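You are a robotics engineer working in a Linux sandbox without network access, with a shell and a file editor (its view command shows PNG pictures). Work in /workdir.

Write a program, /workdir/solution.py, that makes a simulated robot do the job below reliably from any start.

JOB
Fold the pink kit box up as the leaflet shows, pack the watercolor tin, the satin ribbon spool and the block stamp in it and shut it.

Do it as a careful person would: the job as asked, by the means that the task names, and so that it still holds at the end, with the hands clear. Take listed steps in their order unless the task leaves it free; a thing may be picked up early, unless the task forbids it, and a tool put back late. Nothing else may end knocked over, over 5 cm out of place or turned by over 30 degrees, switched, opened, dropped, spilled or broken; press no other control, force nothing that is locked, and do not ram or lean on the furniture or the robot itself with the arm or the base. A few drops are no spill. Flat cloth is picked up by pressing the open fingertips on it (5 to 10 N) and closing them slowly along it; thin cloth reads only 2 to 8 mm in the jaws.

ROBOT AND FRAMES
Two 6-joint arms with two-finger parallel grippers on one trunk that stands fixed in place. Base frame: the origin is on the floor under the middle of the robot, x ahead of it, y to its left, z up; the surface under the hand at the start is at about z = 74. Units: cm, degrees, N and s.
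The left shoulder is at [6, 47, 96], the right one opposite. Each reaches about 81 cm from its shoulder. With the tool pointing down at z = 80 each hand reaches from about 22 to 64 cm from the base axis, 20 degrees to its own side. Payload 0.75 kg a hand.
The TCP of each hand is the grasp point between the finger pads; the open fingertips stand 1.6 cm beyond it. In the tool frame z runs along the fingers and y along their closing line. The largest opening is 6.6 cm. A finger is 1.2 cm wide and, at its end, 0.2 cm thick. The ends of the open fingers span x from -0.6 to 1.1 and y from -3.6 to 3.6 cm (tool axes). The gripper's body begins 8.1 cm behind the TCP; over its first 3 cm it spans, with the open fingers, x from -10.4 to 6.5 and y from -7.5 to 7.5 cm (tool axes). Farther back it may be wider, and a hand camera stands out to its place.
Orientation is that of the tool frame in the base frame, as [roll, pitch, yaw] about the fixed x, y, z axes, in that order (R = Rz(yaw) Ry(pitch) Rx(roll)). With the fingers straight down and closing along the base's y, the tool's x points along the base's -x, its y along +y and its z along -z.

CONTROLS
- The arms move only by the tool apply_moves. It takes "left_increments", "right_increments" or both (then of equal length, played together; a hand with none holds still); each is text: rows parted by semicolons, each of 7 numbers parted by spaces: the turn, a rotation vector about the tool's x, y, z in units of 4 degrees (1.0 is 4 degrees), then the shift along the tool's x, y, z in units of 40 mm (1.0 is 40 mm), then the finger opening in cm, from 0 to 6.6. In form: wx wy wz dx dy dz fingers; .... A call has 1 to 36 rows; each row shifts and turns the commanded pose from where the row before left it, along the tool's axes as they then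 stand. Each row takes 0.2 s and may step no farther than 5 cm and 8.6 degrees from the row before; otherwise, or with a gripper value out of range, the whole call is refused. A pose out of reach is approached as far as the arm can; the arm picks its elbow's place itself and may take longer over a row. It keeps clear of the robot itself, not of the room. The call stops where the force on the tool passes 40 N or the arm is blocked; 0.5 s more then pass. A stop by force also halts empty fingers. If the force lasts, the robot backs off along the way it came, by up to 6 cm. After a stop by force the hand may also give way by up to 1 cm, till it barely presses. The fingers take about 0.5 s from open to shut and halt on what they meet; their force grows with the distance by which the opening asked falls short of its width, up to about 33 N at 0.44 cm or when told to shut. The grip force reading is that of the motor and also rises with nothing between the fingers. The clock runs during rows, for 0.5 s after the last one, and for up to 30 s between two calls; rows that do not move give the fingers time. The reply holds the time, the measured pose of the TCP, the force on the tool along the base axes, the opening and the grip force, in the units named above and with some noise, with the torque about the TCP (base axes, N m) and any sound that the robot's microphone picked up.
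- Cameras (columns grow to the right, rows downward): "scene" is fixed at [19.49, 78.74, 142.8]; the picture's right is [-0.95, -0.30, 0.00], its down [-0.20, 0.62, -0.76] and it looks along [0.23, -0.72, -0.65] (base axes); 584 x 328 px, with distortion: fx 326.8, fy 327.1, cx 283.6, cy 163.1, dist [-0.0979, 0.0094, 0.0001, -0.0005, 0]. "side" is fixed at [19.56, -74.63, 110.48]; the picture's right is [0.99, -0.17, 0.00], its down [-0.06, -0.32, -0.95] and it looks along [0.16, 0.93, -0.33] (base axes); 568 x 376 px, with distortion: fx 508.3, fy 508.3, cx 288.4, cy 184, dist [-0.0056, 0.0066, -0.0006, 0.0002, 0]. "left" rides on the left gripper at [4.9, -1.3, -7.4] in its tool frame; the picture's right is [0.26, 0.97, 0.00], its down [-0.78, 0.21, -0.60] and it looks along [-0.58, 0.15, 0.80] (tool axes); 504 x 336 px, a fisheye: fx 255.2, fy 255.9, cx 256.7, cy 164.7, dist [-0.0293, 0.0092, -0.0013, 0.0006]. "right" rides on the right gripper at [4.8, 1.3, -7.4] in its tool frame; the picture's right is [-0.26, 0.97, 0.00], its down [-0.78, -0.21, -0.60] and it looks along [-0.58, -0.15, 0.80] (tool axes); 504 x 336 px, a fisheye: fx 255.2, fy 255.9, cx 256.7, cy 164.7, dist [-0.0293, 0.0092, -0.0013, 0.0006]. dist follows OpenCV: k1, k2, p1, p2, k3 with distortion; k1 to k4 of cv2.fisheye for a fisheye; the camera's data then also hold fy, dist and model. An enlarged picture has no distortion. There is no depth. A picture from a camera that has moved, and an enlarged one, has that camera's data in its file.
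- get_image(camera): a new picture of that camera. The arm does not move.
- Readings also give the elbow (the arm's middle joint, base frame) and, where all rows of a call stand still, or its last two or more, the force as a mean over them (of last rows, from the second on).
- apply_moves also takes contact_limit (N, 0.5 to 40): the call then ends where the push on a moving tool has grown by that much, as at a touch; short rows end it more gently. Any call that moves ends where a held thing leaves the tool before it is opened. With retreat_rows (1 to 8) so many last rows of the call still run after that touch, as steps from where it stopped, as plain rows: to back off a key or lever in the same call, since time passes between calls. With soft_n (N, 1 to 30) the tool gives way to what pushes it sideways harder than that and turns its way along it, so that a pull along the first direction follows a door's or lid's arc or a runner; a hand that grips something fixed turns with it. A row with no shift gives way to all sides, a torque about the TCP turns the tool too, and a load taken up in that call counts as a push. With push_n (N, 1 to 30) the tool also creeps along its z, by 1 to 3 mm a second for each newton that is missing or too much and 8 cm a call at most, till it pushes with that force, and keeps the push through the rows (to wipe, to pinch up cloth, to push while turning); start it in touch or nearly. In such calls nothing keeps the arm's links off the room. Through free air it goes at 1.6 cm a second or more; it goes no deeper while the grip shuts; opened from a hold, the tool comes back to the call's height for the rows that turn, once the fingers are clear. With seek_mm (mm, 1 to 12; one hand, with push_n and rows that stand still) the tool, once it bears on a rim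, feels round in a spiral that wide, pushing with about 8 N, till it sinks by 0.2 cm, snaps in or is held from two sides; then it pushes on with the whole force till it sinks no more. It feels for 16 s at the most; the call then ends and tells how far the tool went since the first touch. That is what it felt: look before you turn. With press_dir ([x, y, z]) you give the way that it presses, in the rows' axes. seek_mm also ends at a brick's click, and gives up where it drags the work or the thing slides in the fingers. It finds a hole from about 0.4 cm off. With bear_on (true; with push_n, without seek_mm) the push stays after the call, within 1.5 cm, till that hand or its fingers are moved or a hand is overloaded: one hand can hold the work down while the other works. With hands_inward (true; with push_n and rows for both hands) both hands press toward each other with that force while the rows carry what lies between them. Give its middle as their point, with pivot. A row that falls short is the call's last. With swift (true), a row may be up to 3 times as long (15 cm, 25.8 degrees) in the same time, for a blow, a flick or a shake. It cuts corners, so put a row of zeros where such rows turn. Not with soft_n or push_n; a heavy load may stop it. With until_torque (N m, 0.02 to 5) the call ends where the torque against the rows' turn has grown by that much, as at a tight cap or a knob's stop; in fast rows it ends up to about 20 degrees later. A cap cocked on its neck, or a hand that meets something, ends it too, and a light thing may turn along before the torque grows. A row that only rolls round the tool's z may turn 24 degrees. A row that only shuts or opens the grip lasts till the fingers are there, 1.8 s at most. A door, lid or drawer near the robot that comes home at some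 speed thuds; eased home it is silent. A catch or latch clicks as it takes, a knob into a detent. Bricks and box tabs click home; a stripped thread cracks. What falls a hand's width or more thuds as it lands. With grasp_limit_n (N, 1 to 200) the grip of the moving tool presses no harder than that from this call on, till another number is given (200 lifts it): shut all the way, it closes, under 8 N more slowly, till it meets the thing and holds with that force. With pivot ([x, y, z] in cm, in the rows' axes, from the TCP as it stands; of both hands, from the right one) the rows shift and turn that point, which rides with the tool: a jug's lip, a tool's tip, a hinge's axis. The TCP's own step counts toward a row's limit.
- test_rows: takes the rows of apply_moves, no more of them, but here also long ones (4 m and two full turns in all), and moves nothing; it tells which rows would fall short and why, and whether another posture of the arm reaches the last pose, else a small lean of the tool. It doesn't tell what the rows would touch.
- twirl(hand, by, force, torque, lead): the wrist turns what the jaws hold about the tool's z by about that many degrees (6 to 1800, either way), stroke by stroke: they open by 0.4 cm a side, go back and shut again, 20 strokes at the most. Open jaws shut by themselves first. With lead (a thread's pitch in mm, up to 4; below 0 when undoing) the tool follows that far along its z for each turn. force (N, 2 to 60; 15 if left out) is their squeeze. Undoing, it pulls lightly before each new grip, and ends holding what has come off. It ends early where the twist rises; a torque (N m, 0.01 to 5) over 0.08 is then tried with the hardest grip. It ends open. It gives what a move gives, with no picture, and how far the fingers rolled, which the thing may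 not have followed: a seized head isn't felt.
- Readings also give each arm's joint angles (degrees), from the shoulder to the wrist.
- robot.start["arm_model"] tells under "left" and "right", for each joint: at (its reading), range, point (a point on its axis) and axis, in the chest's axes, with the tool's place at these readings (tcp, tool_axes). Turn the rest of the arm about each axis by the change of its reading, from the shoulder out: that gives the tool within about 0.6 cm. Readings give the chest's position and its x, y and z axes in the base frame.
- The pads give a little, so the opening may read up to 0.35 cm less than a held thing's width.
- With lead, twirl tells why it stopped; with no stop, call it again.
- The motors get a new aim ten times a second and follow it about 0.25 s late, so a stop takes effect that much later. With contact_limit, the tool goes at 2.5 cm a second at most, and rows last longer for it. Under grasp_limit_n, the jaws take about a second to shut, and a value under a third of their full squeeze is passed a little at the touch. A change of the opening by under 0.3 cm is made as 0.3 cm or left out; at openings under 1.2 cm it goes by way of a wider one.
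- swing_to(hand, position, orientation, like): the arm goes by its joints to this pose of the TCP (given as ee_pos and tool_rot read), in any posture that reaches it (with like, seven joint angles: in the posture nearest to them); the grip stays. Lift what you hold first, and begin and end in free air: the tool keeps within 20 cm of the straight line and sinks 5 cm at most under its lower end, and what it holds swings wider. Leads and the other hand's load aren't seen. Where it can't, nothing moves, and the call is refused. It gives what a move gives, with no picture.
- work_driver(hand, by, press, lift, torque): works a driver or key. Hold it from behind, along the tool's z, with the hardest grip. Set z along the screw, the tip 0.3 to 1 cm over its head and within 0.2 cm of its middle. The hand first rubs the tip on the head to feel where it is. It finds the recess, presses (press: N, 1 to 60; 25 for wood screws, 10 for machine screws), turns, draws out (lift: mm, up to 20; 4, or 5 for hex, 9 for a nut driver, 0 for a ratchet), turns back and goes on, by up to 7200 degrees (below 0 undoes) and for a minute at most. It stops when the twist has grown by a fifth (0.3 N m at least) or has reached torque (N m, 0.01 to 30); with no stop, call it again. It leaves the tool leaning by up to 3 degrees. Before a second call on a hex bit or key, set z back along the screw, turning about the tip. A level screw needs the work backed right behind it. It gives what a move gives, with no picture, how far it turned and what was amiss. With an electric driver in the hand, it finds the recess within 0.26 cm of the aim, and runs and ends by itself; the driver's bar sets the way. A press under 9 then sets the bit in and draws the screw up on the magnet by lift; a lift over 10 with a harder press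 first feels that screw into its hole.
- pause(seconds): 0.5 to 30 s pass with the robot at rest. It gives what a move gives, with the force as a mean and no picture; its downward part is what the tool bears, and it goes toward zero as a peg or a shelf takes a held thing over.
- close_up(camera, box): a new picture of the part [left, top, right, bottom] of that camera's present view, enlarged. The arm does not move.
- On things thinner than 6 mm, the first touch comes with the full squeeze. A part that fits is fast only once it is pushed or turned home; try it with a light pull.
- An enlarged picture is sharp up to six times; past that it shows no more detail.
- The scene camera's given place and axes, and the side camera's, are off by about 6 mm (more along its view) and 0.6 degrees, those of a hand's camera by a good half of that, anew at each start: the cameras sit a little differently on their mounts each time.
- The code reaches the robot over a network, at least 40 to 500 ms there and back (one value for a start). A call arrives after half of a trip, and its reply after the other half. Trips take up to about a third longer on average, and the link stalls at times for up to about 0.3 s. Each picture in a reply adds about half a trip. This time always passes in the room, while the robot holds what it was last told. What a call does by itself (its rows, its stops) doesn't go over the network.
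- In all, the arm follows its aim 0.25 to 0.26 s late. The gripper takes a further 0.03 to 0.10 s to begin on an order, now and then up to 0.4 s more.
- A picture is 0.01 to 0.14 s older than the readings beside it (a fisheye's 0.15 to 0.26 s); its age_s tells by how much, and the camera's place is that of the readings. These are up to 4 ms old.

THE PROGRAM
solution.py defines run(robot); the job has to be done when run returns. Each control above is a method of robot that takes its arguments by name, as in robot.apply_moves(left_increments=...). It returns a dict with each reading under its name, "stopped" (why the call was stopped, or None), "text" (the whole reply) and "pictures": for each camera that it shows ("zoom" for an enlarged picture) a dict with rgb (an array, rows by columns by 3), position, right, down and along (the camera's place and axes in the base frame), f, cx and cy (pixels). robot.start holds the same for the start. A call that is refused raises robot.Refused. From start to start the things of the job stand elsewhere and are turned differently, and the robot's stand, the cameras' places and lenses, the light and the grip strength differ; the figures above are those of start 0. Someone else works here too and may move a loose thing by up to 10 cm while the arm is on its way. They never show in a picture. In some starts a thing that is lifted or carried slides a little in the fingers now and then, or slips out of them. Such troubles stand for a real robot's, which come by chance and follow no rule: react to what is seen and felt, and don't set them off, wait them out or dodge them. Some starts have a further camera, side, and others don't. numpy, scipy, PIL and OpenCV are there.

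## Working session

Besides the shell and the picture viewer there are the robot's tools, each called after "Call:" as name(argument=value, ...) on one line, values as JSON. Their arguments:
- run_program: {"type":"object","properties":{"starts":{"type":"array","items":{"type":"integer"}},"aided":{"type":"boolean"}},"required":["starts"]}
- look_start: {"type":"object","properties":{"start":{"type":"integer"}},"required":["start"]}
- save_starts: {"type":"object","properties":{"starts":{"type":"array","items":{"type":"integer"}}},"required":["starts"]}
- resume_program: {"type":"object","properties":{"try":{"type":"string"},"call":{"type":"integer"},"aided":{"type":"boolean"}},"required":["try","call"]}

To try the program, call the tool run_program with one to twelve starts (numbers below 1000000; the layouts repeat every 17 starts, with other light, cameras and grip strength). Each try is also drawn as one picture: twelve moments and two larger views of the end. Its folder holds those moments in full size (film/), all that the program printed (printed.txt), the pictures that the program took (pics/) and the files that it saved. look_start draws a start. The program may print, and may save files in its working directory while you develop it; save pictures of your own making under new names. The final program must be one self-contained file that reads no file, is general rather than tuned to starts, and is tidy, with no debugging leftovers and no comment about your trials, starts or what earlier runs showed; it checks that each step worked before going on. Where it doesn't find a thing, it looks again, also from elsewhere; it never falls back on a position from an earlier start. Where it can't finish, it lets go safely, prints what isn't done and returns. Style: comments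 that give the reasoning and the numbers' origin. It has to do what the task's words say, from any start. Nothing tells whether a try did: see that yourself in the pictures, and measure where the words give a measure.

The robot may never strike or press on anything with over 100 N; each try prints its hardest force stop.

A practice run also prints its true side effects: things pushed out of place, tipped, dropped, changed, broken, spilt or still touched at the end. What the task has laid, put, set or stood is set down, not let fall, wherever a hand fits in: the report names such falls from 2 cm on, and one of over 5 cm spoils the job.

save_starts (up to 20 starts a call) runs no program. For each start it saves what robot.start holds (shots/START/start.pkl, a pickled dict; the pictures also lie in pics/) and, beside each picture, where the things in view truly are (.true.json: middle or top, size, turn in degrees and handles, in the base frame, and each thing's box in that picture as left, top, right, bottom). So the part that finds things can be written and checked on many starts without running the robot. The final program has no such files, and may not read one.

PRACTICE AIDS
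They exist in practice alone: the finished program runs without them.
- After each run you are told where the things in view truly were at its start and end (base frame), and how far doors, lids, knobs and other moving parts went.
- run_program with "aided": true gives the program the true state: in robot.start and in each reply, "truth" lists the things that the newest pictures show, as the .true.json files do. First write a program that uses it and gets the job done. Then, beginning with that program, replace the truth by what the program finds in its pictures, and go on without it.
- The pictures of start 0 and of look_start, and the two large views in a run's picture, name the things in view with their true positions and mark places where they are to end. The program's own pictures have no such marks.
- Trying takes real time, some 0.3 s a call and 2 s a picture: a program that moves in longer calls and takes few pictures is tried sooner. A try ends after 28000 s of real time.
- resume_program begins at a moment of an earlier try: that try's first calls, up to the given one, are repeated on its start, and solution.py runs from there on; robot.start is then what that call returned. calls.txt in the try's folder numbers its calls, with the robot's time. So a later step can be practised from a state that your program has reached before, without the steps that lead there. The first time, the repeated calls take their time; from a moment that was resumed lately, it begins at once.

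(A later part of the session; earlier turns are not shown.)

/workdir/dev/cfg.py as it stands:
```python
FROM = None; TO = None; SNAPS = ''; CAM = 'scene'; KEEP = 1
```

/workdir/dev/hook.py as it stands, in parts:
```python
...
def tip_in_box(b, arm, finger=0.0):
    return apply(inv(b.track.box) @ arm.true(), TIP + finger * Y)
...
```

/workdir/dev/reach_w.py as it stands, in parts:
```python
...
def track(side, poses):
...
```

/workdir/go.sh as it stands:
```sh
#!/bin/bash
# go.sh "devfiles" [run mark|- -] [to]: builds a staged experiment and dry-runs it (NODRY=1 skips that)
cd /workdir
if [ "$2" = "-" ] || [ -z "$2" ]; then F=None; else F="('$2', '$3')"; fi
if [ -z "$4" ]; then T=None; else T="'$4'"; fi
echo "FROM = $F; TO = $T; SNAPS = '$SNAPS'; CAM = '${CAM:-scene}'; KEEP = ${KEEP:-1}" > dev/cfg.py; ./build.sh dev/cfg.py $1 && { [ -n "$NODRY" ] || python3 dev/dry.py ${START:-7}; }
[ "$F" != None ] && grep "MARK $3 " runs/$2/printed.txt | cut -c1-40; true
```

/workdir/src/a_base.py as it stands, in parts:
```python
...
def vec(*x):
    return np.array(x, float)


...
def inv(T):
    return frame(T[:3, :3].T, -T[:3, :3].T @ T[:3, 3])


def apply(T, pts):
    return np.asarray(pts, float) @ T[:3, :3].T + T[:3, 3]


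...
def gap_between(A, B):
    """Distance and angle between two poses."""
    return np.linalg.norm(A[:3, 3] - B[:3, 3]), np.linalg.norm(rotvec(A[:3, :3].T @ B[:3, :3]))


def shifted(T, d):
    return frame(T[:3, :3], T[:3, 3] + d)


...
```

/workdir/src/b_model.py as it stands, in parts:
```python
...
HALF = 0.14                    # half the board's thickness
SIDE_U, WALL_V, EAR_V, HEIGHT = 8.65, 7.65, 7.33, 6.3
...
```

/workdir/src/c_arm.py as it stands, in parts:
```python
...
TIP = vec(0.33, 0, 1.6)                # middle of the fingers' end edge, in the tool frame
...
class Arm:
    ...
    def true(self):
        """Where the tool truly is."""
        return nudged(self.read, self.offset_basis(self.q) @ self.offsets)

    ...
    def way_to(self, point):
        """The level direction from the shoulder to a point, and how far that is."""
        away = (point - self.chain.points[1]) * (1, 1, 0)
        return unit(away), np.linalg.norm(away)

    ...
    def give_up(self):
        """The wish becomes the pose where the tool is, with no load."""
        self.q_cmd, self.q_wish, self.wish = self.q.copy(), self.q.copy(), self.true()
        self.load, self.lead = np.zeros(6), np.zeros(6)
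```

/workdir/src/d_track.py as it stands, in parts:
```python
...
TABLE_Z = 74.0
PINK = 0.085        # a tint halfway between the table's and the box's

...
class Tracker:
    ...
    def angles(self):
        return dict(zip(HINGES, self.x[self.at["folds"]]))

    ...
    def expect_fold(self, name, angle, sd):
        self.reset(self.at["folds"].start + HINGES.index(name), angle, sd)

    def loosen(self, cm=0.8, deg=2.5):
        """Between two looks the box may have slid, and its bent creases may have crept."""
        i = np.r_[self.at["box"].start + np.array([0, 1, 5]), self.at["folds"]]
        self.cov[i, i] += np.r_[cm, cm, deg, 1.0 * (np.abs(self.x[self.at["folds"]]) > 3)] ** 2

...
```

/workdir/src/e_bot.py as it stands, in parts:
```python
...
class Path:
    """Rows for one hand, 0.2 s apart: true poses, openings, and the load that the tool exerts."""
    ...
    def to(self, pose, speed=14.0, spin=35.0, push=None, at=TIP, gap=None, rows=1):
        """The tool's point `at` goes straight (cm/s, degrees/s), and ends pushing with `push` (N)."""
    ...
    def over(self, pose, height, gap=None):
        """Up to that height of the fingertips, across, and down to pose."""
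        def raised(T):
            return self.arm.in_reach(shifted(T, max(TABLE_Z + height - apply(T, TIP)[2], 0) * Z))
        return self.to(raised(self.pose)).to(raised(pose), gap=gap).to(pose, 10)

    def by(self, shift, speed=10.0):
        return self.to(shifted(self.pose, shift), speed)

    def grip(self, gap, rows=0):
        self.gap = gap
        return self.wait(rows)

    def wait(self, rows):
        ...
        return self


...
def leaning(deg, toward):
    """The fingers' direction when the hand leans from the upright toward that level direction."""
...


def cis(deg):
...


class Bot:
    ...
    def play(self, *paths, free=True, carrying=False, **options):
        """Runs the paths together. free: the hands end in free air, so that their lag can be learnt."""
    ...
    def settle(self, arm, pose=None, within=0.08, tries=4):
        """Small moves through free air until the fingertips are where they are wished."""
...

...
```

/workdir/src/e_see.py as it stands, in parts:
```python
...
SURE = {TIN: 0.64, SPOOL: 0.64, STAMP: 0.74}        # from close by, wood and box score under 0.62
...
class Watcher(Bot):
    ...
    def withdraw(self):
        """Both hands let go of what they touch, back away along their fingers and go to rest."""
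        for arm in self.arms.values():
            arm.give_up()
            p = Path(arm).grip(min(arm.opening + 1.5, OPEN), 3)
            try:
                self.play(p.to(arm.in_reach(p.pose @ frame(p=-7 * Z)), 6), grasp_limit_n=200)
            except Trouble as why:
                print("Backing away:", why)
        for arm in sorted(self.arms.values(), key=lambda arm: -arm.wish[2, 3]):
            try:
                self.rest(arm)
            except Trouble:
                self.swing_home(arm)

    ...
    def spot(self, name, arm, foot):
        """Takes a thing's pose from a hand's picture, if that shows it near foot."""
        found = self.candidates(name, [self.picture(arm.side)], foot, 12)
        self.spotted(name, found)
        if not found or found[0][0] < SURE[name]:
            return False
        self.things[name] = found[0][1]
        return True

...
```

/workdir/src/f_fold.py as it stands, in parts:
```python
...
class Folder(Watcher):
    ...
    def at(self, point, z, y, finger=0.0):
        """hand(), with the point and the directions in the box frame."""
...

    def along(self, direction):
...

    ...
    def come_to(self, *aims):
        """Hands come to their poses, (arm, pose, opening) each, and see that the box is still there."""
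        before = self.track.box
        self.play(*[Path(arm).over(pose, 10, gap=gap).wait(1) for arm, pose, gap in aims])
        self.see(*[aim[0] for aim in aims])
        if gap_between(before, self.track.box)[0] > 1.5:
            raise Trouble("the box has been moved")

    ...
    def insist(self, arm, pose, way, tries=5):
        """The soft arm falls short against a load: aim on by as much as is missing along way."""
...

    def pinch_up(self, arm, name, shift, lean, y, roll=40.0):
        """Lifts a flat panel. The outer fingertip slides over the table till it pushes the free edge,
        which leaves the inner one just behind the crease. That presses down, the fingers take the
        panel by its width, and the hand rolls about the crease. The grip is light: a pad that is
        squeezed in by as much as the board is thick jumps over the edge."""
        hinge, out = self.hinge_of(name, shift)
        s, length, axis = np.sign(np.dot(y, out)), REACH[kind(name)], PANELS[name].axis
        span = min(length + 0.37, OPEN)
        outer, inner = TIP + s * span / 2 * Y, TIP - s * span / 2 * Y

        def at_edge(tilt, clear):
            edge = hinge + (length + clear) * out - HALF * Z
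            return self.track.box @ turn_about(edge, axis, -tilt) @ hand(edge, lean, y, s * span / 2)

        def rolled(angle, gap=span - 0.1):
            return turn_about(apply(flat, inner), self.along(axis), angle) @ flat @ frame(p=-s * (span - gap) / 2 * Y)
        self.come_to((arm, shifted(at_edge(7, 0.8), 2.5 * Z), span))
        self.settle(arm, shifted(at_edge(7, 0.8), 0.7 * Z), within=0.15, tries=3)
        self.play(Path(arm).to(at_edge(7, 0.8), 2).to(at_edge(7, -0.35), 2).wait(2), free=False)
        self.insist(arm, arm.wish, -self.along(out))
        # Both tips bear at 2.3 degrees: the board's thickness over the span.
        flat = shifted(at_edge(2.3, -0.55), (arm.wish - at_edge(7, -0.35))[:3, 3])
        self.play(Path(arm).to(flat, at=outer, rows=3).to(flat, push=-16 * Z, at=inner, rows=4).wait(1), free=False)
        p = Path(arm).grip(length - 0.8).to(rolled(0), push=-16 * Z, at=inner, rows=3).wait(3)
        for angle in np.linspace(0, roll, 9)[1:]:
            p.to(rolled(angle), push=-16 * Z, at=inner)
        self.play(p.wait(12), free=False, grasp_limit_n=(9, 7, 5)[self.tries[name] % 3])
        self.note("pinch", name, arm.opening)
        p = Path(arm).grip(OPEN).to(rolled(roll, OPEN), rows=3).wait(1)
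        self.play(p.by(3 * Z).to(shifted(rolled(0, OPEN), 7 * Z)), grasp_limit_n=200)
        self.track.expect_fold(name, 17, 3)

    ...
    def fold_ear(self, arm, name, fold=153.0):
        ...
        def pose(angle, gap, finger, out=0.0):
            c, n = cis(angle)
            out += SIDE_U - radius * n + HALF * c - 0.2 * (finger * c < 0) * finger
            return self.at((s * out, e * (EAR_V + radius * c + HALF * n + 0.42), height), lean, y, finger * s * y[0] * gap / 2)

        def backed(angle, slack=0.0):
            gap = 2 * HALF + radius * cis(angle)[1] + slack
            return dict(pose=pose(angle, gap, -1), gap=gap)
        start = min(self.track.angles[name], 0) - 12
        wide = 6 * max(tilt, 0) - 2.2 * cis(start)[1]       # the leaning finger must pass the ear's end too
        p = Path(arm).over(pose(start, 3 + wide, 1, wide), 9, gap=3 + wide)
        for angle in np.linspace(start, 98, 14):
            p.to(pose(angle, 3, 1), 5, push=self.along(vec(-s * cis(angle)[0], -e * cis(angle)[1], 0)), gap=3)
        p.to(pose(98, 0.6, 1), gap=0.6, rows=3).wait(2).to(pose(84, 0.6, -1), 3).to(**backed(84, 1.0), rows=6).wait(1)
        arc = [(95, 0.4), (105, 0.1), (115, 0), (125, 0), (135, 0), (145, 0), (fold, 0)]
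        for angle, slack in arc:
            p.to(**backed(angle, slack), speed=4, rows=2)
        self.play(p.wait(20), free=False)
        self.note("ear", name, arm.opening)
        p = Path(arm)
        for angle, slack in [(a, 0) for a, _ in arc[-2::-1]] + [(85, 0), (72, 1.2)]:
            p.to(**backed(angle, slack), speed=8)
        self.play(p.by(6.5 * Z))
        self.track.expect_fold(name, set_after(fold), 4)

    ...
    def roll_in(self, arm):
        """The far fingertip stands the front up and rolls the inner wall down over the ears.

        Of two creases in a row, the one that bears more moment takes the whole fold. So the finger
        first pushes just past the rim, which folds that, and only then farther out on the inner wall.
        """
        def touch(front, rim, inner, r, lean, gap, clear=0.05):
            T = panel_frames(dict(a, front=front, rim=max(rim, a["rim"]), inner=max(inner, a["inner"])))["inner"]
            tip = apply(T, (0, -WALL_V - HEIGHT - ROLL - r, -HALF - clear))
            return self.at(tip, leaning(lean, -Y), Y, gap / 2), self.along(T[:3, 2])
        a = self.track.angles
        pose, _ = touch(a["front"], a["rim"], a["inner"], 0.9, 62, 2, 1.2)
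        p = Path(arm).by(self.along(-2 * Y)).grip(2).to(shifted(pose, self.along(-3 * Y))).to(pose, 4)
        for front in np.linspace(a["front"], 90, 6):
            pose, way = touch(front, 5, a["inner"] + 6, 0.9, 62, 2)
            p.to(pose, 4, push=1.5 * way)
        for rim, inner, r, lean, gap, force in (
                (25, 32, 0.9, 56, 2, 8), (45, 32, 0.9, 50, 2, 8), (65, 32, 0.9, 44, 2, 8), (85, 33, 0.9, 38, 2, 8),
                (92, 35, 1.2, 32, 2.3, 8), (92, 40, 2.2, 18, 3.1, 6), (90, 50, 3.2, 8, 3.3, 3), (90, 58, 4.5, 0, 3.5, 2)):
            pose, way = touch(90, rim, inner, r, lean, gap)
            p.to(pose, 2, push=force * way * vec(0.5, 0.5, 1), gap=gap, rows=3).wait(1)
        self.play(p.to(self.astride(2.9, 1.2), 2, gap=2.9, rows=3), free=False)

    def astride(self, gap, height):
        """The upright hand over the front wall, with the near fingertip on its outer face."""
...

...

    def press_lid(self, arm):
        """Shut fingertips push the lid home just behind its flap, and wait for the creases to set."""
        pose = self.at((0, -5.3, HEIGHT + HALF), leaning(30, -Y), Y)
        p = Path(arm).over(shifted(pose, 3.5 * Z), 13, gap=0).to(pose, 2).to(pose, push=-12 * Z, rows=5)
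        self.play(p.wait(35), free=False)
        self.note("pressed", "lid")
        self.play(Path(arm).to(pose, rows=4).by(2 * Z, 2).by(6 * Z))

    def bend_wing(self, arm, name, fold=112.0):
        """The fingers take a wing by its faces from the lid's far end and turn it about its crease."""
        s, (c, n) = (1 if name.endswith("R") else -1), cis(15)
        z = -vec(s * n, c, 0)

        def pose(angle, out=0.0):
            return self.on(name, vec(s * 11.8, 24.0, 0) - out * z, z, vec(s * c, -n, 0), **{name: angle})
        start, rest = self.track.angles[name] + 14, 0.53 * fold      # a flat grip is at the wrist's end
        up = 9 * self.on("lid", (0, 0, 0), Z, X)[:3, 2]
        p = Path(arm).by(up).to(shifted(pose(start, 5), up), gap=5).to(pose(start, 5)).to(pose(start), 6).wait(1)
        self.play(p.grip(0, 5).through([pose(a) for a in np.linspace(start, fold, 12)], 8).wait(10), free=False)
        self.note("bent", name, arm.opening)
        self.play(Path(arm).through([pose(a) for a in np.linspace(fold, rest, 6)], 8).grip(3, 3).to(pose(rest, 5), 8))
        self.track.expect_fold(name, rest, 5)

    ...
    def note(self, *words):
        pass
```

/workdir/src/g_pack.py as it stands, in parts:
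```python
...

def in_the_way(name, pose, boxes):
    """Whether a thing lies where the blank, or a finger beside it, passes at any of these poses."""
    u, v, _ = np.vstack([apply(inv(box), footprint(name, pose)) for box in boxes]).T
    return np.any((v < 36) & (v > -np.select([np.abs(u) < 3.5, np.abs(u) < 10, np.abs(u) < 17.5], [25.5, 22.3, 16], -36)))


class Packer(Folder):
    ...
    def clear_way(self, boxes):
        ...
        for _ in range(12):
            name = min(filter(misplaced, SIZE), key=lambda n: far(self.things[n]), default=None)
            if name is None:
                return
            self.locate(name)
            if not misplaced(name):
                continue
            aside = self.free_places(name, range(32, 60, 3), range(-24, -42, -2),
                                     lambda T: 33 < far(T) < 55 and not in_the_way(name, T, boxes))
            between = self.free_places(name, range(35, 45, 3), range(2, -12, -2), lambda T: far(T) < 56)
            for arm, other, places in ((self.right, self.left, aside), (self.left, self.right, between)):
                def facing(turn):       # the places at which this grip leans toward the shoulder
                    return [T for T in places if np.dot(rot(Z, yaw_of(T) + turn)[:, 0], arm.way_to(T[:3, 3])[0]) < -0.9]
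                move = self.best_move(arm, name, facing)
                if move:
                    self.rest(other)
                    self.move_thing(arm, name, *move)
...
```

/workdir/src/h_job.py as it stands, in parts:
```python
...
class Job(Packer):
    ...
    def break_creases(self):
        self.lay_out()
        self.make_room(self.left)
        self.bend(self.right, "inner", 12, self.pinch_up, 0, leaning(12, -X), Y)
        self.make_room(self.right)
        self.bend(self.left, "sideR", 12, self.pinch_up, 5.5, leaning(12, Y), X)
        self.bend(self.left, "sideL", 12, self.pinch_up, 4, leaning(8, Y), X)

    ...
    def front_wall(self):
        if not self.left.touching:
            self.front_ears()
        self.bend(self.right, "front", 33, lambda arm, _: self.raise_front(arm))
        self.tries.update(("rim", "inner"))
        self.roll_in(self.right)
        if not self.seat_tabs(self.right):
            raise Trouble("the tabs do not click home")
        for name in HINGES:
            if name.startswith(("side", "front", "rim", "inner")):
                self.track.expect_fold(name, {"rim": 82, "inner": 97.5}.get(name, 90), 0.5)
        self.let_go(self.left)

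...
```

View /workdir/pics/m.png

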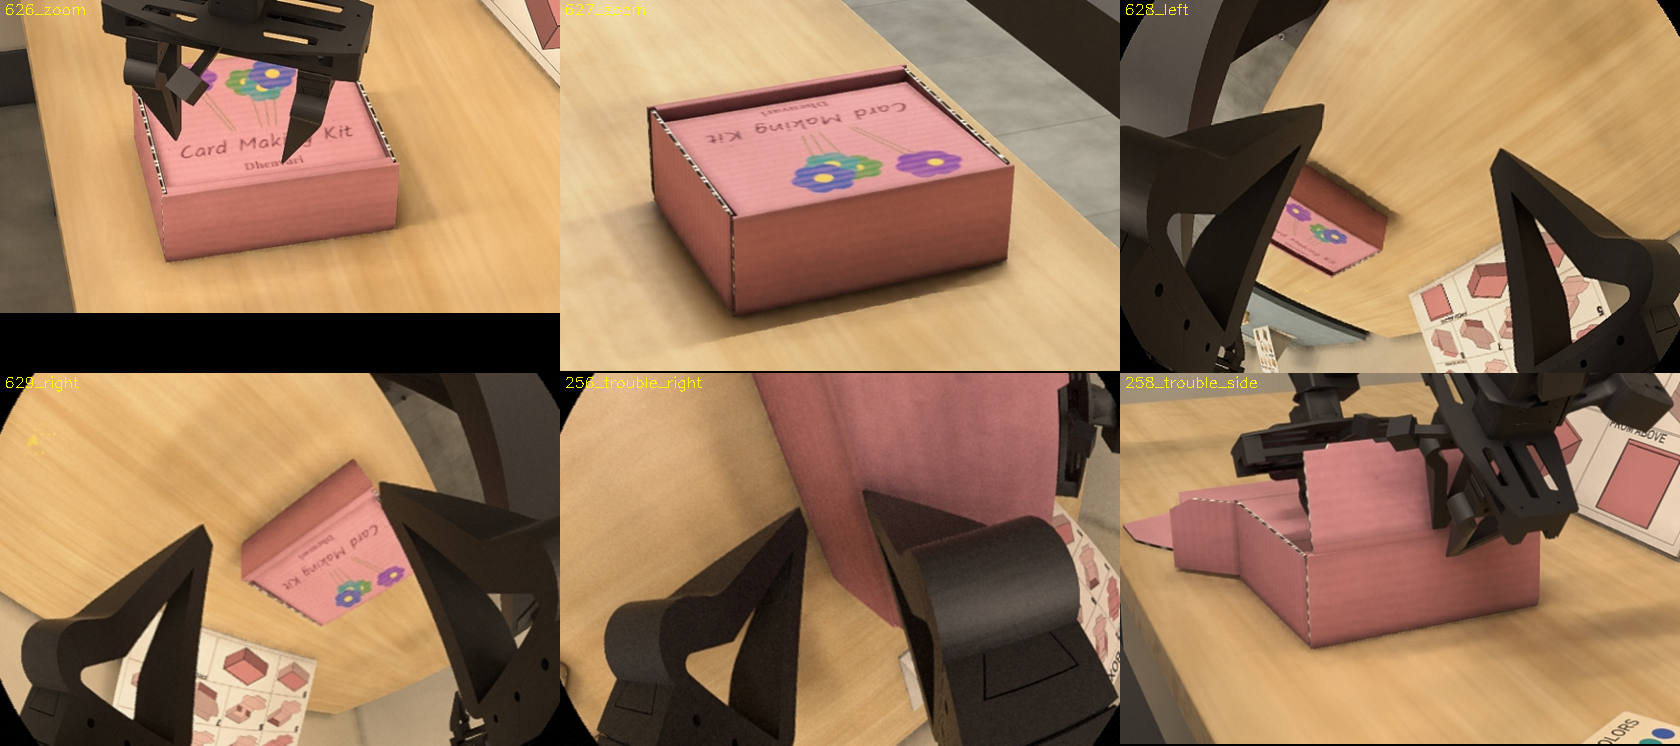

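```bash
cd /workdir && sed -n '244,250p' runs/061_start17/calls.txt | cut -c1-100; python3 - <<'EOF'
p='src/f_fold.py'; s=open(p).read()
old=s[s.index("        self.play(Path(arm).to(at_edge(7, 0.8), 2)"):s.index("        self.play(p.wait(12), free=False, grasp_limit_n")]
new='''        self.play(Path(arm).to(at_edge(6, 0.8), 2).to(at_edge(6, -0.35), 2).wait(2), free=False)
        aim = np.zeros(3)
        for _ in range(6):      # a tip that is held well short rubs on the table, and pushing would dig it in
            short = np.dot(apply(arm.true(), outer) - apply(at_edge(6, -0.35), outer), self.along(out))
            if short < 0.12:
                break
            aim += 0.1 * Z if short > 0.4 else -short * self.along(out)
            self.play(Path(arm).to(shifted(at_edge(6, -0.35), aim)).wait(1), free=False)
        # Both tips bear at 2.3 degrees: the board's thickness over the span. Near the shoulder the
        # joints' friction adds so much to the force that is read, that a harder press would be stopped.
        flat = shifted(at_edge(2.3, -0.55), aim)
        press = -np.interp(arm.way_to(flat[:3, 3])[1], (45, 58), (12, 16)) * Z
        self.play(Path(arm).to(flat, at=outer, rows=3).to(flat, push=press, at=inner, rows=4).wait(1), free=False)
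        p = Path(arm).grip(length - 0.8).to(rolled(0), push=press, at=inner, rows=3).wait(3)
        for angle in np.linspace(0, roll, int(roll / 5) + 1)[1:]:
            p.to(rolled(angle), push=press, at=inner)
'''
s=s.replace(old,new).replace("at_edge(7, 0.8)","at_edge(6, 0.8)")
s=s.replace("def pinch_up(self, arm, name, shift, lean, y, roll=40.0):","def pinch_up(self, arm, name, shift, lean, y, roll):")
s=s.replace("self.track.expect_fold(name, 17, 3)","self.track.expect_fold(name, 18, 3)")
old=s[s.index("        for rim, inner, r, lean, gap, force in ("):s.index("        self.play(p.to(self.astride(2.9, 1.2)")]
new='''        # The push is level at first: one that bears down on the steep board would slide to the crease.
        for rim, inner, r, lean, gap, forward, down in (
                (12, 24, 1.3, 60, 2, 5, 0), (25, 28, 1.2, 56, 2, 6, 1), (40, 31, 1.1, 52, 2, 4, 4), (55, 32, 1.0, 47, 2, 2, 7),
                (70, 32, 0.9, 43, 2, 0, 8), (85, 33, 0.9, 38, 2, -2, 7), (92, 35, 1.2, 32, 2.3, -2.5, 6.5),
                (92, 40, 2.2, 18, 3.1, -2, 4.5), (90, 50, 3.2, 8, 3.3, -1, 2), (90, 58, 4.5, 0, 3.5, -1, 1)):
            p.to(touch(90, rim, inner, r, lean, gap)[0], 2, push=self.along(vec(0, forward, -down)), gap=gap, rows=3).wait(1)
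            self.play(p, free=False); p = Path(arm); self.note("roll", "front", rim, inner, tip_in_box(self, arm, arm.opening / 2), apply(inv(self.track.box) @ p.pose, TIP + gap / 2 * Y), arm.force)
'''
s=s.replace(old,new)
old=s[s.index("    def press_lid"):s.index("    def bend_wing")]
new='''    def press_lid(self, arm):
        """Shut fingertips push the lid down just behind its flap till it is flush; friction holds it."""
        pose = self.at((0, -5.3, HEIGHT + HALF - 0.1), leaning(30, -Y), Y)
        self.play(Path(arm).over(shifted(pose, 3.5 * Z), 13, gap=0).wait(1))
        self.settle(arm)
        self.play(Path(arm).to(shifted(pose, Z), 2).to(pose, 1, push=-1.5 * Z).wait(2), free=False)
        self.insist(arm, pose, -Z)
        self.play(Path(arm).wait(35), free=False)
        self.note("pressed", "lid", apply(arm.true(), TIP) - apply(pose, TIP))
        self.play(Path(arm).by(2 * Z, 2).by(6 * Z))

'''
s=s.replace(old,new)
open(p,'w').write(s)

p='src/h_job.py'; s=open(p).read()
s=s.replace('''self.pinch_up, 0, leaning(12, -X), Y)''','''self.pinch_up, 0, leaning(12, -X), Y, 52)     # the rim takes 10 degrees''')
s=s.replace('''leaning(12, Y), X)''','''leaning(12, Y), X, 40)''').replace('''self.pinch_up, 4, leaning(8, Y), X)''','''self.pinch_up, 4, leaning(8, Y), X, 40)''')
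s=s.replace('''{"rim": 82, "inner": 97.5}.get(name, 90), 0.5)''','''{"rim": 84, "inner": 95.5}.get(name, 90), LOCKED)
                del self.tries[name]''')
open(p,'w').write(s)

p='src/d_track.py'; s=open(p).read()
s=s.replace("PINK = 0.085 ","LOCKED = 0.01       # how well the angle of a fold is known that the tabs hold fast\nPINK = 0.085 ")
s=s.replace('''        self.cov[i, i] += np.r_[cm, cm, deg, 1.0 * (np.abs(self.x[self.at["folds"]]) > 3)] ** 2''','''        creeps = (np.abs(self.x[i[3:]]) > 3) & (self.cov[i[3:], i[3:]] > (2 * LOCKED) ** 2)
        self.cov[i, i] += np.r_[cm, cm, deg, 1.0 * creeps] ** 2''')
open(p,'w').write(s)

p='src/e_see.py'; s=open(p).read()
s=s.replace('''        for arm in self.arms.values():
            arm.give_up()
''','''        for arm in sorted(self.arms.values(), key=lambda arm: np.linalg.norm(arm.load)):     # the holding one last
            arm.give_up()
''')
s=s.replace('''        if not found or found[0][0] < SURE[name]:
            return False
''','''        known = found and name in self.things and gap_between(found[0][1], self.things[name])[0] < 1.5
        if not found or found[0][0] < SURE[name] - 0.15 * known:
            return False
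''')
open(p,'w').write(s)

p='src/g_pack.py'; s=open(p).read()
s=s.replace('''def in_the_way(name, pose, boxes):''','''def in_the_way(name, pose, boxes, spare=0.0):''')
s=s.replace('''    return np.any((v < 36) & (v > -np.select([np.abs(u) < 3.5, np.abs(u) < 10, np.abs(u) < 17.5], [25.5, 22.3, 16], -36)))''',
'''    u = np.abs(u) - spare
    return np.any((v < 36) & (v + spare > -np.select([u < 3.5, u < 10, u < 17.5], [25.5, 22.3, 16], -36)))''')
s=s.replace("not in_the_way(name, T, boxes))","not in_the_way(name, T, boxes, 1.5))")
open(p,'w').write(s)
EOF
NODRY=1 ./go.sh dev/z1.py 061_start17 front_ears front_wall
```

```text
244 466.2 s close_up
245 466.6 s close_up
246 467.0 s get_image
247 475.6 s apply_moves
248 482.2 s apply_moves
249 485.8 s apply_moves
250 486.2 s close_up
MARK front_ears call 246 t=465.9 box [39
```

Call:
resume_program(try="061_start17", call=246, aided=true)

```text
start 17: the program ran to its end; ended at 528 s after 25 calls; force stops 0; side effects: none; picture: runs/062_start17/film.png
truly, at the start (base frame, cm): pink kit box middle [34.3, 12.3, 74.1], turned 0.0 degrees; watercolor tin middle [30.4, -16.0, 74.8], turned 59.0 degrees; pink kit box inside top [34.3, 12.5, 74.3], turned 0.0 degrees; satin ribbon spool middle [50.9, -9.7, 74.8], turned -133.0 degrees; block stamp middle [52.4, -24.3, 74.8], turned -85.0 degrees; pink kit box inner wall middle [34.3, -5.5, 74.1], turned to -0.0 degrees (shut 90.0, open 0.0); pink kit box wall top middle [34.3, -2.0, 74.1], turned to -0.0 degrees (shut 90.0, open 0.0); pink kit box front wall middle [34.3, 1.5, 74.1], turned to -0.0 degrees (shut 90.0, open 0.0); pink kit box left side middle [22.5, 12.3, 74.1], turned to -0.0 degrees (shut 90.0, open 0.0); pink kit box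 right side middle [46.1, 12.3, 74.1], turned to -0.0 degrees (shut 90.0, open 0.0); pink kit box back wall middle [34.3, 23.1, 74.1], turned to -0.0 degrees (shut 90.0, open 0.0); pink kit box left front ear middle [22.5, 2.0, 74.1], turned to -0.0 degrees (shut 90.0, open 0.0); pink kit box right front ear middle [46.1, 2.0, 74.1], turned to -0.0 degrees (shut 90.0, open 0.0); pink kit box left back ear middle [22.5, 22.6, 74.1], turned to 0.0 degrees (shut 90.0, open 0.0); pink kit box right back ear middle [46.1, 22.6, 74.1], turned to 0.0 degrees (shut 90.0, open 0.0); pink kit box lid middle [34.3, 33.4, 74.1], turned to -0.0 degrees (shut 90.0, open 0.0)
truly, at the end (base frame, cm): pink kit box middle [39.8, 5.0, 74.2], turned 1.0 degrees; watercolor tin middle [41.1, -25.9, 74.8], turned 30.0 degrees; pink kit box inside top [39.8, 5.2, 74.3], turned 1.0 degrees; satin ribbon spool middle [44.2, -33.9, 74.8], turned -133.0 degrees; block stamp middle [52.4, -24.3, 74.8], turned -85.0 degrees; pink kit box wall top middle [40.0, -2.3, 80.5], turned to 80.5 degrees (shut 90.0, open 0.0); pink kit box inner wall middle [40.0, -2.0, 77.5], turned to 98.8 degrees (shut 90.0, open 0.0); pink kit box front wall middle [40.0, -2.7, 77.3], turned to 89.6 degrees (shut 90.0, open 0.0); pink kit box right front ear middle [45.7, -2.2, 77.3], turned to 89.6 degrees (shut 90.0, open 0.0); pink kit box left front ear middle [34.3, -2.4, 77.3], turned to 89.6 degrees (shut 90.0, open 0.0); pink kit box back wall middle [39.6, 15.8, 74.2], turned to 0.0 degrees (shut 90.0, open 0.0); pink kit box left side middle [31.2, 4.8, 77.3], turned to 90.2 degrees (shut 90.0, open 0.0); pink kit box right side middle [48.5, 5.2, 77.3], turned to 90.3 degrees (shut 90.0, open 0.0);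 pink kit box left back ear middle [29.1, 14.4, 77.3], turned to -40.4 degrees (shut 90.0, open 0.0); pink kit box right back ear middle [50.3, 14.7, 77.3], turned to -42.1 degrees (shut 90.0, open 0.0); pink kit box lid middle [39.4, 26.1, 74.2], turned to -0.0 degrees (shut 90.0, open 0.0)
truly, parts that move: pink kit box inner wall turns from 90 (shut) to 0 (open) degrees: -0 at the start, -0 to 110.2 on the way, 98.8 at the end; pink kit box wall top turns from 90 (shut) to 0 (open) degrees: -0 at the start, -0 to 96.9 on the way, 80.5 at the end; pink kit box front wall turns from 90 (shut) to 0 (open) degrees: -0 at the start, -0.1 to 90.7 on the way, 89.6 at the end; pink kit box left side turns from 90 (shut) to 0 (open) degrees: -0 at the start, -0 to 159.4 on the way, 90.2 at the end; pink kit box right side turns from 90 (shut) to 0 (open) degrees: -0 at the start, -0 to 160.4 on the way, 90.3 at the end; pink kit box back wall turns from 90 (shut) to 0 (open) degrees: -0 at the start, -0 to -0 on the way, 0 at the end; pink kit box left front ear turns from 90 (shut) to 0 (open) degrees: -0 at the start, -72.7 to 153 on the way, 89.6 at the end; pink kit box right front ear turns from 90 (shut) to 0 (open) degrees: -0 at the start, -75.6 to 150.6 on the way, 89.6 at the end
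   . raised front box [39.9, 5.0, 74.1] 2.0 tilt 0 sideL=88.3 frontearL=89.0 backearL=-40.4 sideR=89.9 frontearR=89.2 backearR=-42.1 front=82.6 rim=6.4 inner=21.0
   see[252] 0.97 [39.9, 5.0] 2.0 err [-0.12 -0.11 -0.25] frontearL=88.1 frontearR=86.7 front=43.9 rim=1.4 inner=14.3  
   . roll front 12 24 [-0.16 -6.81  8.1 ] [-0.   -6.9   8.12] [ 1.4 -5.7 -7.3] box [39.9, 5.0, 74.1] 2.0 tilt 0 frontearL=90.1 frontearR=90.1 front=90.4 rim=9.1 inner=21.1
   . roll front 25 28 [-0.17 -6.45  7.92] [-0.   -6.52  7.78] [ -1.5 -10.3  -3.5] box [39.9, 5.1, 74.1] 2.0 tilt 0 frontearL=91.5 frontearR=91.3 rim=14.7 inner=27.1
   . roll front 40 31 [-0.15 -6.27  7.81] [ 0.   -6.24  7.35] [ -5.6 -12.6   5.4] box [39.9, 5.1, 74.1] 2.0 tilt 0 frontearL=98.0 frontearR=97.9 rim=18.3 inner=28.3
   . roll front 55 32 [-0.07 -6.12  7.68] [ 0.   -6.11  6.93] [ -7.2 -12.6  12.2] box [40.0, 5.1, 74.1] 2.0 tilt 0 frontearL=99.6 frontearR=99.5 rim=23.1
   . roll front 70 32 [-0.07 -6.01  7.59] [-0.   -6.1   6.53] [ -9.3 -11.5  16.8] box [40.0, 5.1, 74.1] 2.0 tilt 0 rim=26.8 inner=29.1
   . roll front 85 33 [-0.04 -5.88  7.46] [-0.  -6.1  6.1] [-16.3 -14.9  26.6] box [40.0, 5.1, 74.1] 2.0 tilt 0 rim=31.8
   . roll front 92 35 [-0.   -5.72  7.31] [ 0.   -5.91  5.71] [-16.9 -14.1  26.2] box [40.0, 5.1, 74.1] 2.0 tilt 0 rim=37.6
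   . roll front 92 40 [ 0.09 -5.39  5.03] [-0.   -5.22  4.95] [-7.9 -6.7  8.2] box [40.0, 5.1, 74.1] 2.0 tilt 0 sideL=90.2 frontearL=89.5 frontearR=89.5 front=87.5 rim=87.5 inner=43.5
   . roll front 90 50 [ 0.1  -4.82  4.12] [-0.   -4.78  3.97] [-7.8 -9.5  6.1] box [40.0, 5.1, 74.1] 2.0 tilt 0 front=88.6 rim=96.7 inner=40.9
   . roll front 90 58 [ 0.1  -4.49  2.81] [-0.   -4.43  2.58] [-10.1 -12.9   4.6] box [40.0, 5.1, 74.1] 2.0 tilt 0 inner=50.2
   [270] heard: click, click
MARK front_wall call 271 t=528.1 box [39.8, 5.0, 74.2] 1.0 tilt 0 front=89.6 rim=80.5 inner=98.8
```

```bash
cd /workdir && python3 - <<'EOF'
p='src/f_fold.py'; s=open(p).read()
old=s[s.index("        def backed(angle, slack=0.0):"):s.index("        start = min(self.track.angles[name], 0) - 12")]
new='''        def backed(angle, slack=0.0):
            # A side wall that is pushed out stays out, and lifts its ear into the rim's way.
            gap = 2 * HALF + radius * cis(angle)[1] + slack
            return dict(pose=pose(angle, gap, -1), gap=gap, push=self.along(-1.5 * s * X * (angle > 90)))
'''
s=s.replace(old,new)
s=s.replace('''            p.to(**backed(angle, slack), speed=8)
''','''            p.to(**backed(angle, slack), speed=8)
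            if angle in (125, 105, 95, 85, 72): self.play(p, free=False); p = Path(arm); self.note("back", name, angle, tip_in_box(self, arm, -s * y[0] * arm.opening / 2))
''')
open(p,'w').write(s)
EOF
NODRY=1 ./go.sh dev/z1.py 061_start17 sides front_wall
```

```text
MARK sides call 225 t=401.4 box [39.9, 5
```

Call:
resume_program(try="061_start17", call=225, aided=true)

```text
start 17: the program ran to its end; ended at 564 s after 67 calls; force stops 0; side effects: none; picture: runs/063_start17/film.png
truly, at the start (base frame, cm): pink kit box middle [34.3, 12.3, 74.1], turned 0.0 degrees; watercolor tin middle [30.4, -16.0, 74.8], turned 59.0 degrees; pink kit box inside top [34.3, 12.5, 74.3], turned 0.0 degrees; satin ribbon spool middle [50.9, -9.7, 74.8], turned -133.0 degrees; block stamp middle [52.4, -24.3, 74.8], turned -85.0 degrees; pink kit box inner wall middle [34.3, -5.5, 74.1], turned to -0.0 degrees (shut 90.0, open 0.0); pink kit box wall top middle [34.3, -2.0, 74.1], turned to -0.0 degrees (shut 90.0, open 0.0); pink kit box front wall middle [34.3, 1.5, 74.1], turned to -0.0 degrees (shut 90.0, open 0.0); pink kit box left side middle [22.5, 12.3, 74.1], turned to -0.0 degrees (shut 90.0, open 0.0); pink kit box right side middle [46.1, 12.3, 74.1], turned to -0.0 degrees (shut 90.0, open 0.0); pink kit box back wall middle [34.3, 23.1, 74.1], turned to -0.0 degrees (shut 90.0, open 0.0); pink kit box left front ear middle [22.5, 2.0, 74.1], turned to -0.0 degrees (shut 90.0, open 0.0); pink kit box right front ear middle [46.1, 2.0, 74.1], turned to -0.0 degrees (shut 90.0, open 0.0); pink kit box left back ear middle [22.5, 22.6, 74.1], turned to 0.0 degrees (shut 90.0, open 0.0); pink kit box right back ear middle [46.1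, 22.6, 74.1], turned to 0.0 degrees (shut 90.0, open 0.0); pink kit box lid middle [34.3, 33.4, 74.1], turned to -0.0 degrees (shut 90.0, open 0.0)
truly, at the end (base frame, cm): pink kit box middle [40.4, 5.8, 74.2], turned -4.0 degrees; watercolor tin middle [41.1, -25.9, 74.8], turned 30.0 degrees; pink kit box inside top [40.4, 6.0, 74.3], turned -4.0 degrees; satin ribbon spool middle [44.2, -33.9, 74.8], turned -133.0 degrees; block stamp middle [52.4, -24.3, 74.8], turned -85.0 degrees; pink kit box wall top middle [39.9, -1.5, 80.5], turned to 87.6 degrees (shut 90.0, open 0.0); pink kit box inner wall middle [39.9, -1.1, 77.4], turned to 91.8 degrees (shut 90.0, open 0.0); pink kit box front wall middle [39.9, -1.9, 77.3], turned to 89.6 degrees (shut 90.0, open 0.0); pink kit box right front ear middle [45.5, -1.9, 77.2], turned to 89.6 degrees (shut 90.0, open 0.0); pink kit box left front ear middle [34.3, -1.1, 77.2], turned to 89.6 degrees (shut 90.0, open 0.0); pink kit box left side middle [31.8, 6.4, 77.3], turned to 91.2 degrees (shut 90.0, open 0.0); pink kit box back wall middle [41.2, 16.6, 74.2], turned to -0.0 degrees (shut 90.0, open 0.0); pink kit box right side middle [49.0, 5.2, 77.3], turned to 91.2 degrees (shut 90.0, open 0.0); pink kit box left back ear middle [30.6, 16.1, 77.3], turned to -40.3 degrees (shut 90.0, open 0.0); pink kit box right back ear middle [51.6, 14.6, 77.3], turned to -42.1 degrees (shut 90.0, open 0.0); pink kit box lid middle [41.9, 26.9, 74.1], turned to -0.0 degrees (shut 90.0, open 0.0)
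truly, parts that move: pink kit box inner wall turns from 90 (shut) to 0 (open) degrees: -0 at the start, -0 to 109.4 on the way, 91.8 at the end; pink kit box wall top turns from 90 (shut) to 0 (open) degrees: -0 at the start, -0 to 97.3 on the way, 87.6 at the end; pink kit box front wall turns from 90 (shut) to 0 (open) degrees: -0 at the start, -0.1 to 91 on the way, 89.6 at the end; pink kit box left side turns from 90 (shut) to 0 (open) degrees: -0 at the start, -0 to 159.4 on the way, 91.2 at the end; pink kit box right side turns from 90 (shut) to 0 (open) degrees: -0 at the start, -0 to 160.4 on the way, 91.2 at the end; pink kit box back wall turns from 90 (shut) to 0 (open) degrees: -0 at the start, -0 to -0 on the way, -0 at the end; pink kit box left front ear turns from 90 (shut) to 0 (open) degrees: -0 at the start, -72.7 to 152.1 on the way, 89.6 at the end; pink kit box right front ear turns from 90 (shut) to 0 (open) degrees: -0 at the start, -75.6 to 152.5 on the way, 89.6 at the end
.9
   . ear frontearL 2.11 box [40.6, 6.1, 74.1] -4.0 tilt 0 sideL=94.0 frontearL=152.1
   . back frontearL 125 [-4.62 -5.36  1.96] box [40.7, 6.1, 74.1] -4.0 tilt 0 sideL=92.3 frontearL=125.1
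   . back frontearL 105 [-4.06 -6.74  2.04] box [40.7, 6.1, 74.1] -3.0 tilt 0 frontearL=106.2
   . back frontearL 95 [-4.01 -7.5   1.95] box [40.7, 6.1, 74.1] -3.0 tilt 0 frontearL=104.4
   . back frontearL 85 [-4.43 -8.26  1.96] box [40.7, 6.1, 74.1] -3.0 tilt 0 frontearL=87.8
   . back frontearL 72 [-4.54 -9.24  1.96] box [40.7, 6.1, 74.1] -3.0 tilt 0 
MARK front_ears call 267 t=500.3 box [40.7, 6.1, 74.1] -3.0 tilt 0 
   . raised front box [40.7, 6.0, 74.1] -3.0 tilt 0 frontearL=89.5 sideR=91.7 frontearR=89.5 front=84.2 rim=6.2 inner=20.8
   see[273] 0.91 [40.7, 6.0] -3.0 err [-0.22 -0.13 -0.44] frontearL=88.3 frontearR=88.3 front=44.8 rim=1.4 inner=14.3  
   . roll front 12 24 [-0.23 -6.85  8.05] [ 0.   -6.9   8.12] [ 0.1 -4.8 -6.6] box [40.7, 6.0, 74.1] -3.0 tilt 0 frontearL=90.1 frontearR=90.1 front=90.4 rim=9.1 inner=21.0
   . roll front 25 28 [-0.21 -6.5   7.91] [ 0.   -6.52  7.78] [-0.8 -8.8 -4.4] box [40.6, 6.0, 74.1] -3.0 tilt 0 rim=14.6 inner=26.9
   . roll front 40 31 [-0.21 -6.27  7.8 ] [-0.   -6.24  7.35] [ -6.7 -13.9   5.7] box [40.7, 6.0, 74.1] -3.0 tilt 0 sideL=91.4 frontearL=107.9 frontearR=107.9 rim=18.5 inner=27.9
   . roll front 55 32 [-0.18 -6.11  7.7 ] [ 0.   -6.11  6.93] [ -8.4 -12.6  13.2] box [40.7, 6.0, 74.1] -3.0 tilt 0 frontearL=109.3 frontearR=109.3 rim=23.0
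   . roll front 70 32 [-0.15 -5.98  7.59] [ 0.   -6.1   6.53] [-14.2 -17.1  23.6] box [40.7, 6.1, 74.1] -3.0 tilt 0 rim=26.7 inner=28.8
   . roll front 85 33 [-0.13 -5.86  7.44] [ 0.  -6.1  6.1] [-17.1 -17.1  27. ] box [40.7, 6.1, 74.1] -3.0 tilt 0 rim=31.8
   . roll front 92 35 [-0.1  -5.67  7.31] [-0.   -5.91  5.71] [-15.7 -14.8  26.7] box [40.7, 6.1, 74.1] -3.0 tilt 0 rim=37.5
   . roll front 92 40 [-0.07 -5.12  5.47] [ 0.   -5.22  4.95] [-7.6 -7.5 11.9] box [40.7, 6.1, 74.1] -3.0 tilt 0 frontearL=95.8 frontearR=95.9 front=86.6 rim=80.5 inner=37.1
   . roll front 90 50 [ 0.1  -4.91  4.14] [ 0.   -4.78  3.97] [ -9.1 -10.    4.3] box [40.7, 6.1, 74.1] -3.0 tilt 0 frontearL=89.6 frontearR=89.6 front=88.4 rim=91.8 inner=46.8
   . roll front 90 58 [ 0.04 -4.45  2.83] [ 0.   -4.43  2.58] [-10.9 -12.6   5.3] box [40.7, 6.1, 74.1] -3.0 tilt 0 rim=97.1 inner=48.7
   [287] heard: click, click
MARK front_wall call 292 t=564.1 box [40.4, 5.8, 74.2] -4.0 tilt 0 front=89.6 rim=87.6 inner=91.8
```

```bash
cd /workdir && head -10 runs/063_start17/printed.txt | cut -c1-150; python3 - <<'EOF'
p='src/f_fold.py'; s=open(p).read()
s=s.replace('''            # A side wall that is pushed out stays out, and lifts its ear into the rim's way.
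''','').replace(''', gap=gap, push=self.along(-1.5 * s * X * (angle > 90)))''',''', gap=gap)''')
s=s.replace('''        p = Path(arm)
        for angle, slack in [(a, 0) for a, _ in arc[-2::-1]] + [(85, 0), (72, 1.2)]:
            p.to(**backed(angle, slack), speed=8)
            if angle in (125, 105, 95, 85, 72): self.play(p, free=False); p = Path(arm); self.note("back", name, angle, tip_in_box(self, arm, -s * y[0] * arm.opening / 2))
''','''        p = Path(arm)       # a side wall that is pushed out stays out, so the hand keeps leaning on it
        for angle, slack in [(a, 0) for a, _ in arc[-2::-1]] + [(85, 0), (72, 1.2)]:
            p.to(**backed(angle, slack), speed=8, push=self.along(-0.7 * s * X * (angle > 90)))
''')
old=s[s.index("        # The push is level at first"):s.index("            p.to(touch(90, rim, inner, r, lean, gap)[0]")]
new='''        # The push is level at first: one that bears down on the steep board would slide to the crease.
        # Lean and opening keep the near fingertip 2 to 4 mm off the front wall, where it would stick.
        for rim, inner, r, lean, gap, forward, down in (
                (12, 24, 1.3, 62, 3, 4, 0), (25, 28, 1.2, 55, 3, 5, 1), (40, 31, 1.1, 50, 3, 4, 4), (55, 32, 1.0, 47, 3, 2, 7),
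                (70, 32, 0.9, 42, 2.6, 0, 8), (85, 33, 0.9, 41, 2.6, -1, 7), (92, 35, 1.2, 35, 2.6, -2, 6.5),
                (92, 40, 2.2, 18, 3.1, -2, 4.5), (90, 50, 3.2, 8, 3.3, -1, 2), (90, 58, 4.5, 0, 3.5, -1, 1)):
'''
s=s.replace(old,new)
s=s.replace('''pose, _ = touch(a["front"], a["rim"], a["inner"], 0.9, 62, 2, 1.2)''','''pose, _ = touch(a["front"], a["rim"], a["inner"], 1.3, 62, 3, 1.2)''').replace(".grip(2).to(shifted(pose, self.along(-3 * Y)))",".grip(3).to(shifted(pose, self.along(-3 * Y)))").replace('''touch(front, 5, a["inner"] + 6, 0.9, 62, 2)''','''touch(front, 5, a["inner"] + 6, 1.3, 62, 3)''')
open(p,'w').write(s)
EOF
./go.sh dev/z1.py 061_start17 sides front_wall
```

```text
   see[230] 0.96 [39.9, 5.0] 2.0 err [-0.17 -0.14 -0.27] sideL=94.2 frontearL=-40.5 backearL=-40.4 sideR=95.1 frontearR=-42.2 backearR=-42.1 inner=12.
   . ear frontearR 2.05 box [39.9, 5.0, 74.1] 1.0 tilt 0 sideR=93.2 frontearR=152.5
   . back frontearR 125 [ 4.84 -5.27  1.7 ] box [39.8, 4.9, 74.1] 1.0 tilt 0 sideR=92.4 frontearR=128.6
   . back frontearR 105 [ 4.06 -6.55  1.73] box [39.7, 4.9, 74.1] 0.0 tilt 0 frontearR=113.9
   . back frontearR 95 [ 4.04 -7.2   1.73] box [39.7, 4.9, 74.1] 0.0 tilt 0 frontearR=111.7
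   . back frontearR 85 [ 4.82 -8.49  1.53] box [39.7, 4.9, 74.1] 0.0 tilt 0 frontearR=89.2
   . back frontearR 72 [ 5.04 -9.48  1.58] box [39.7, 4.9, 74.1] 0.0 tilt 0 frontearR=87.6
   . ear frontearL 2.34 box [40.6, 6.2, 74.1] -4.0 tilt 0 sideL=92.0 frontearL=97.6
   . back frontearL 125 [-4.31 -5.88  2.13] box [40.6, 6.2, 74.1] -4.0 tilt 0 sideL=91.2 frontearL=94.0
   . back frontearL 105 [-3.78 -7.15  2.16] box [40.6, 6.2, 74.1] -4.0 tilt 0 frontearL=77.9
  !! front_wall:1853/roll_in:1413 table 1.8 right row 8/25 q [ 26.  42. 109.  98.  54. -58.]
dry ok: 26 moves, 109 s
MARK sides call 225 t=401.4 box [39.9, 5
```

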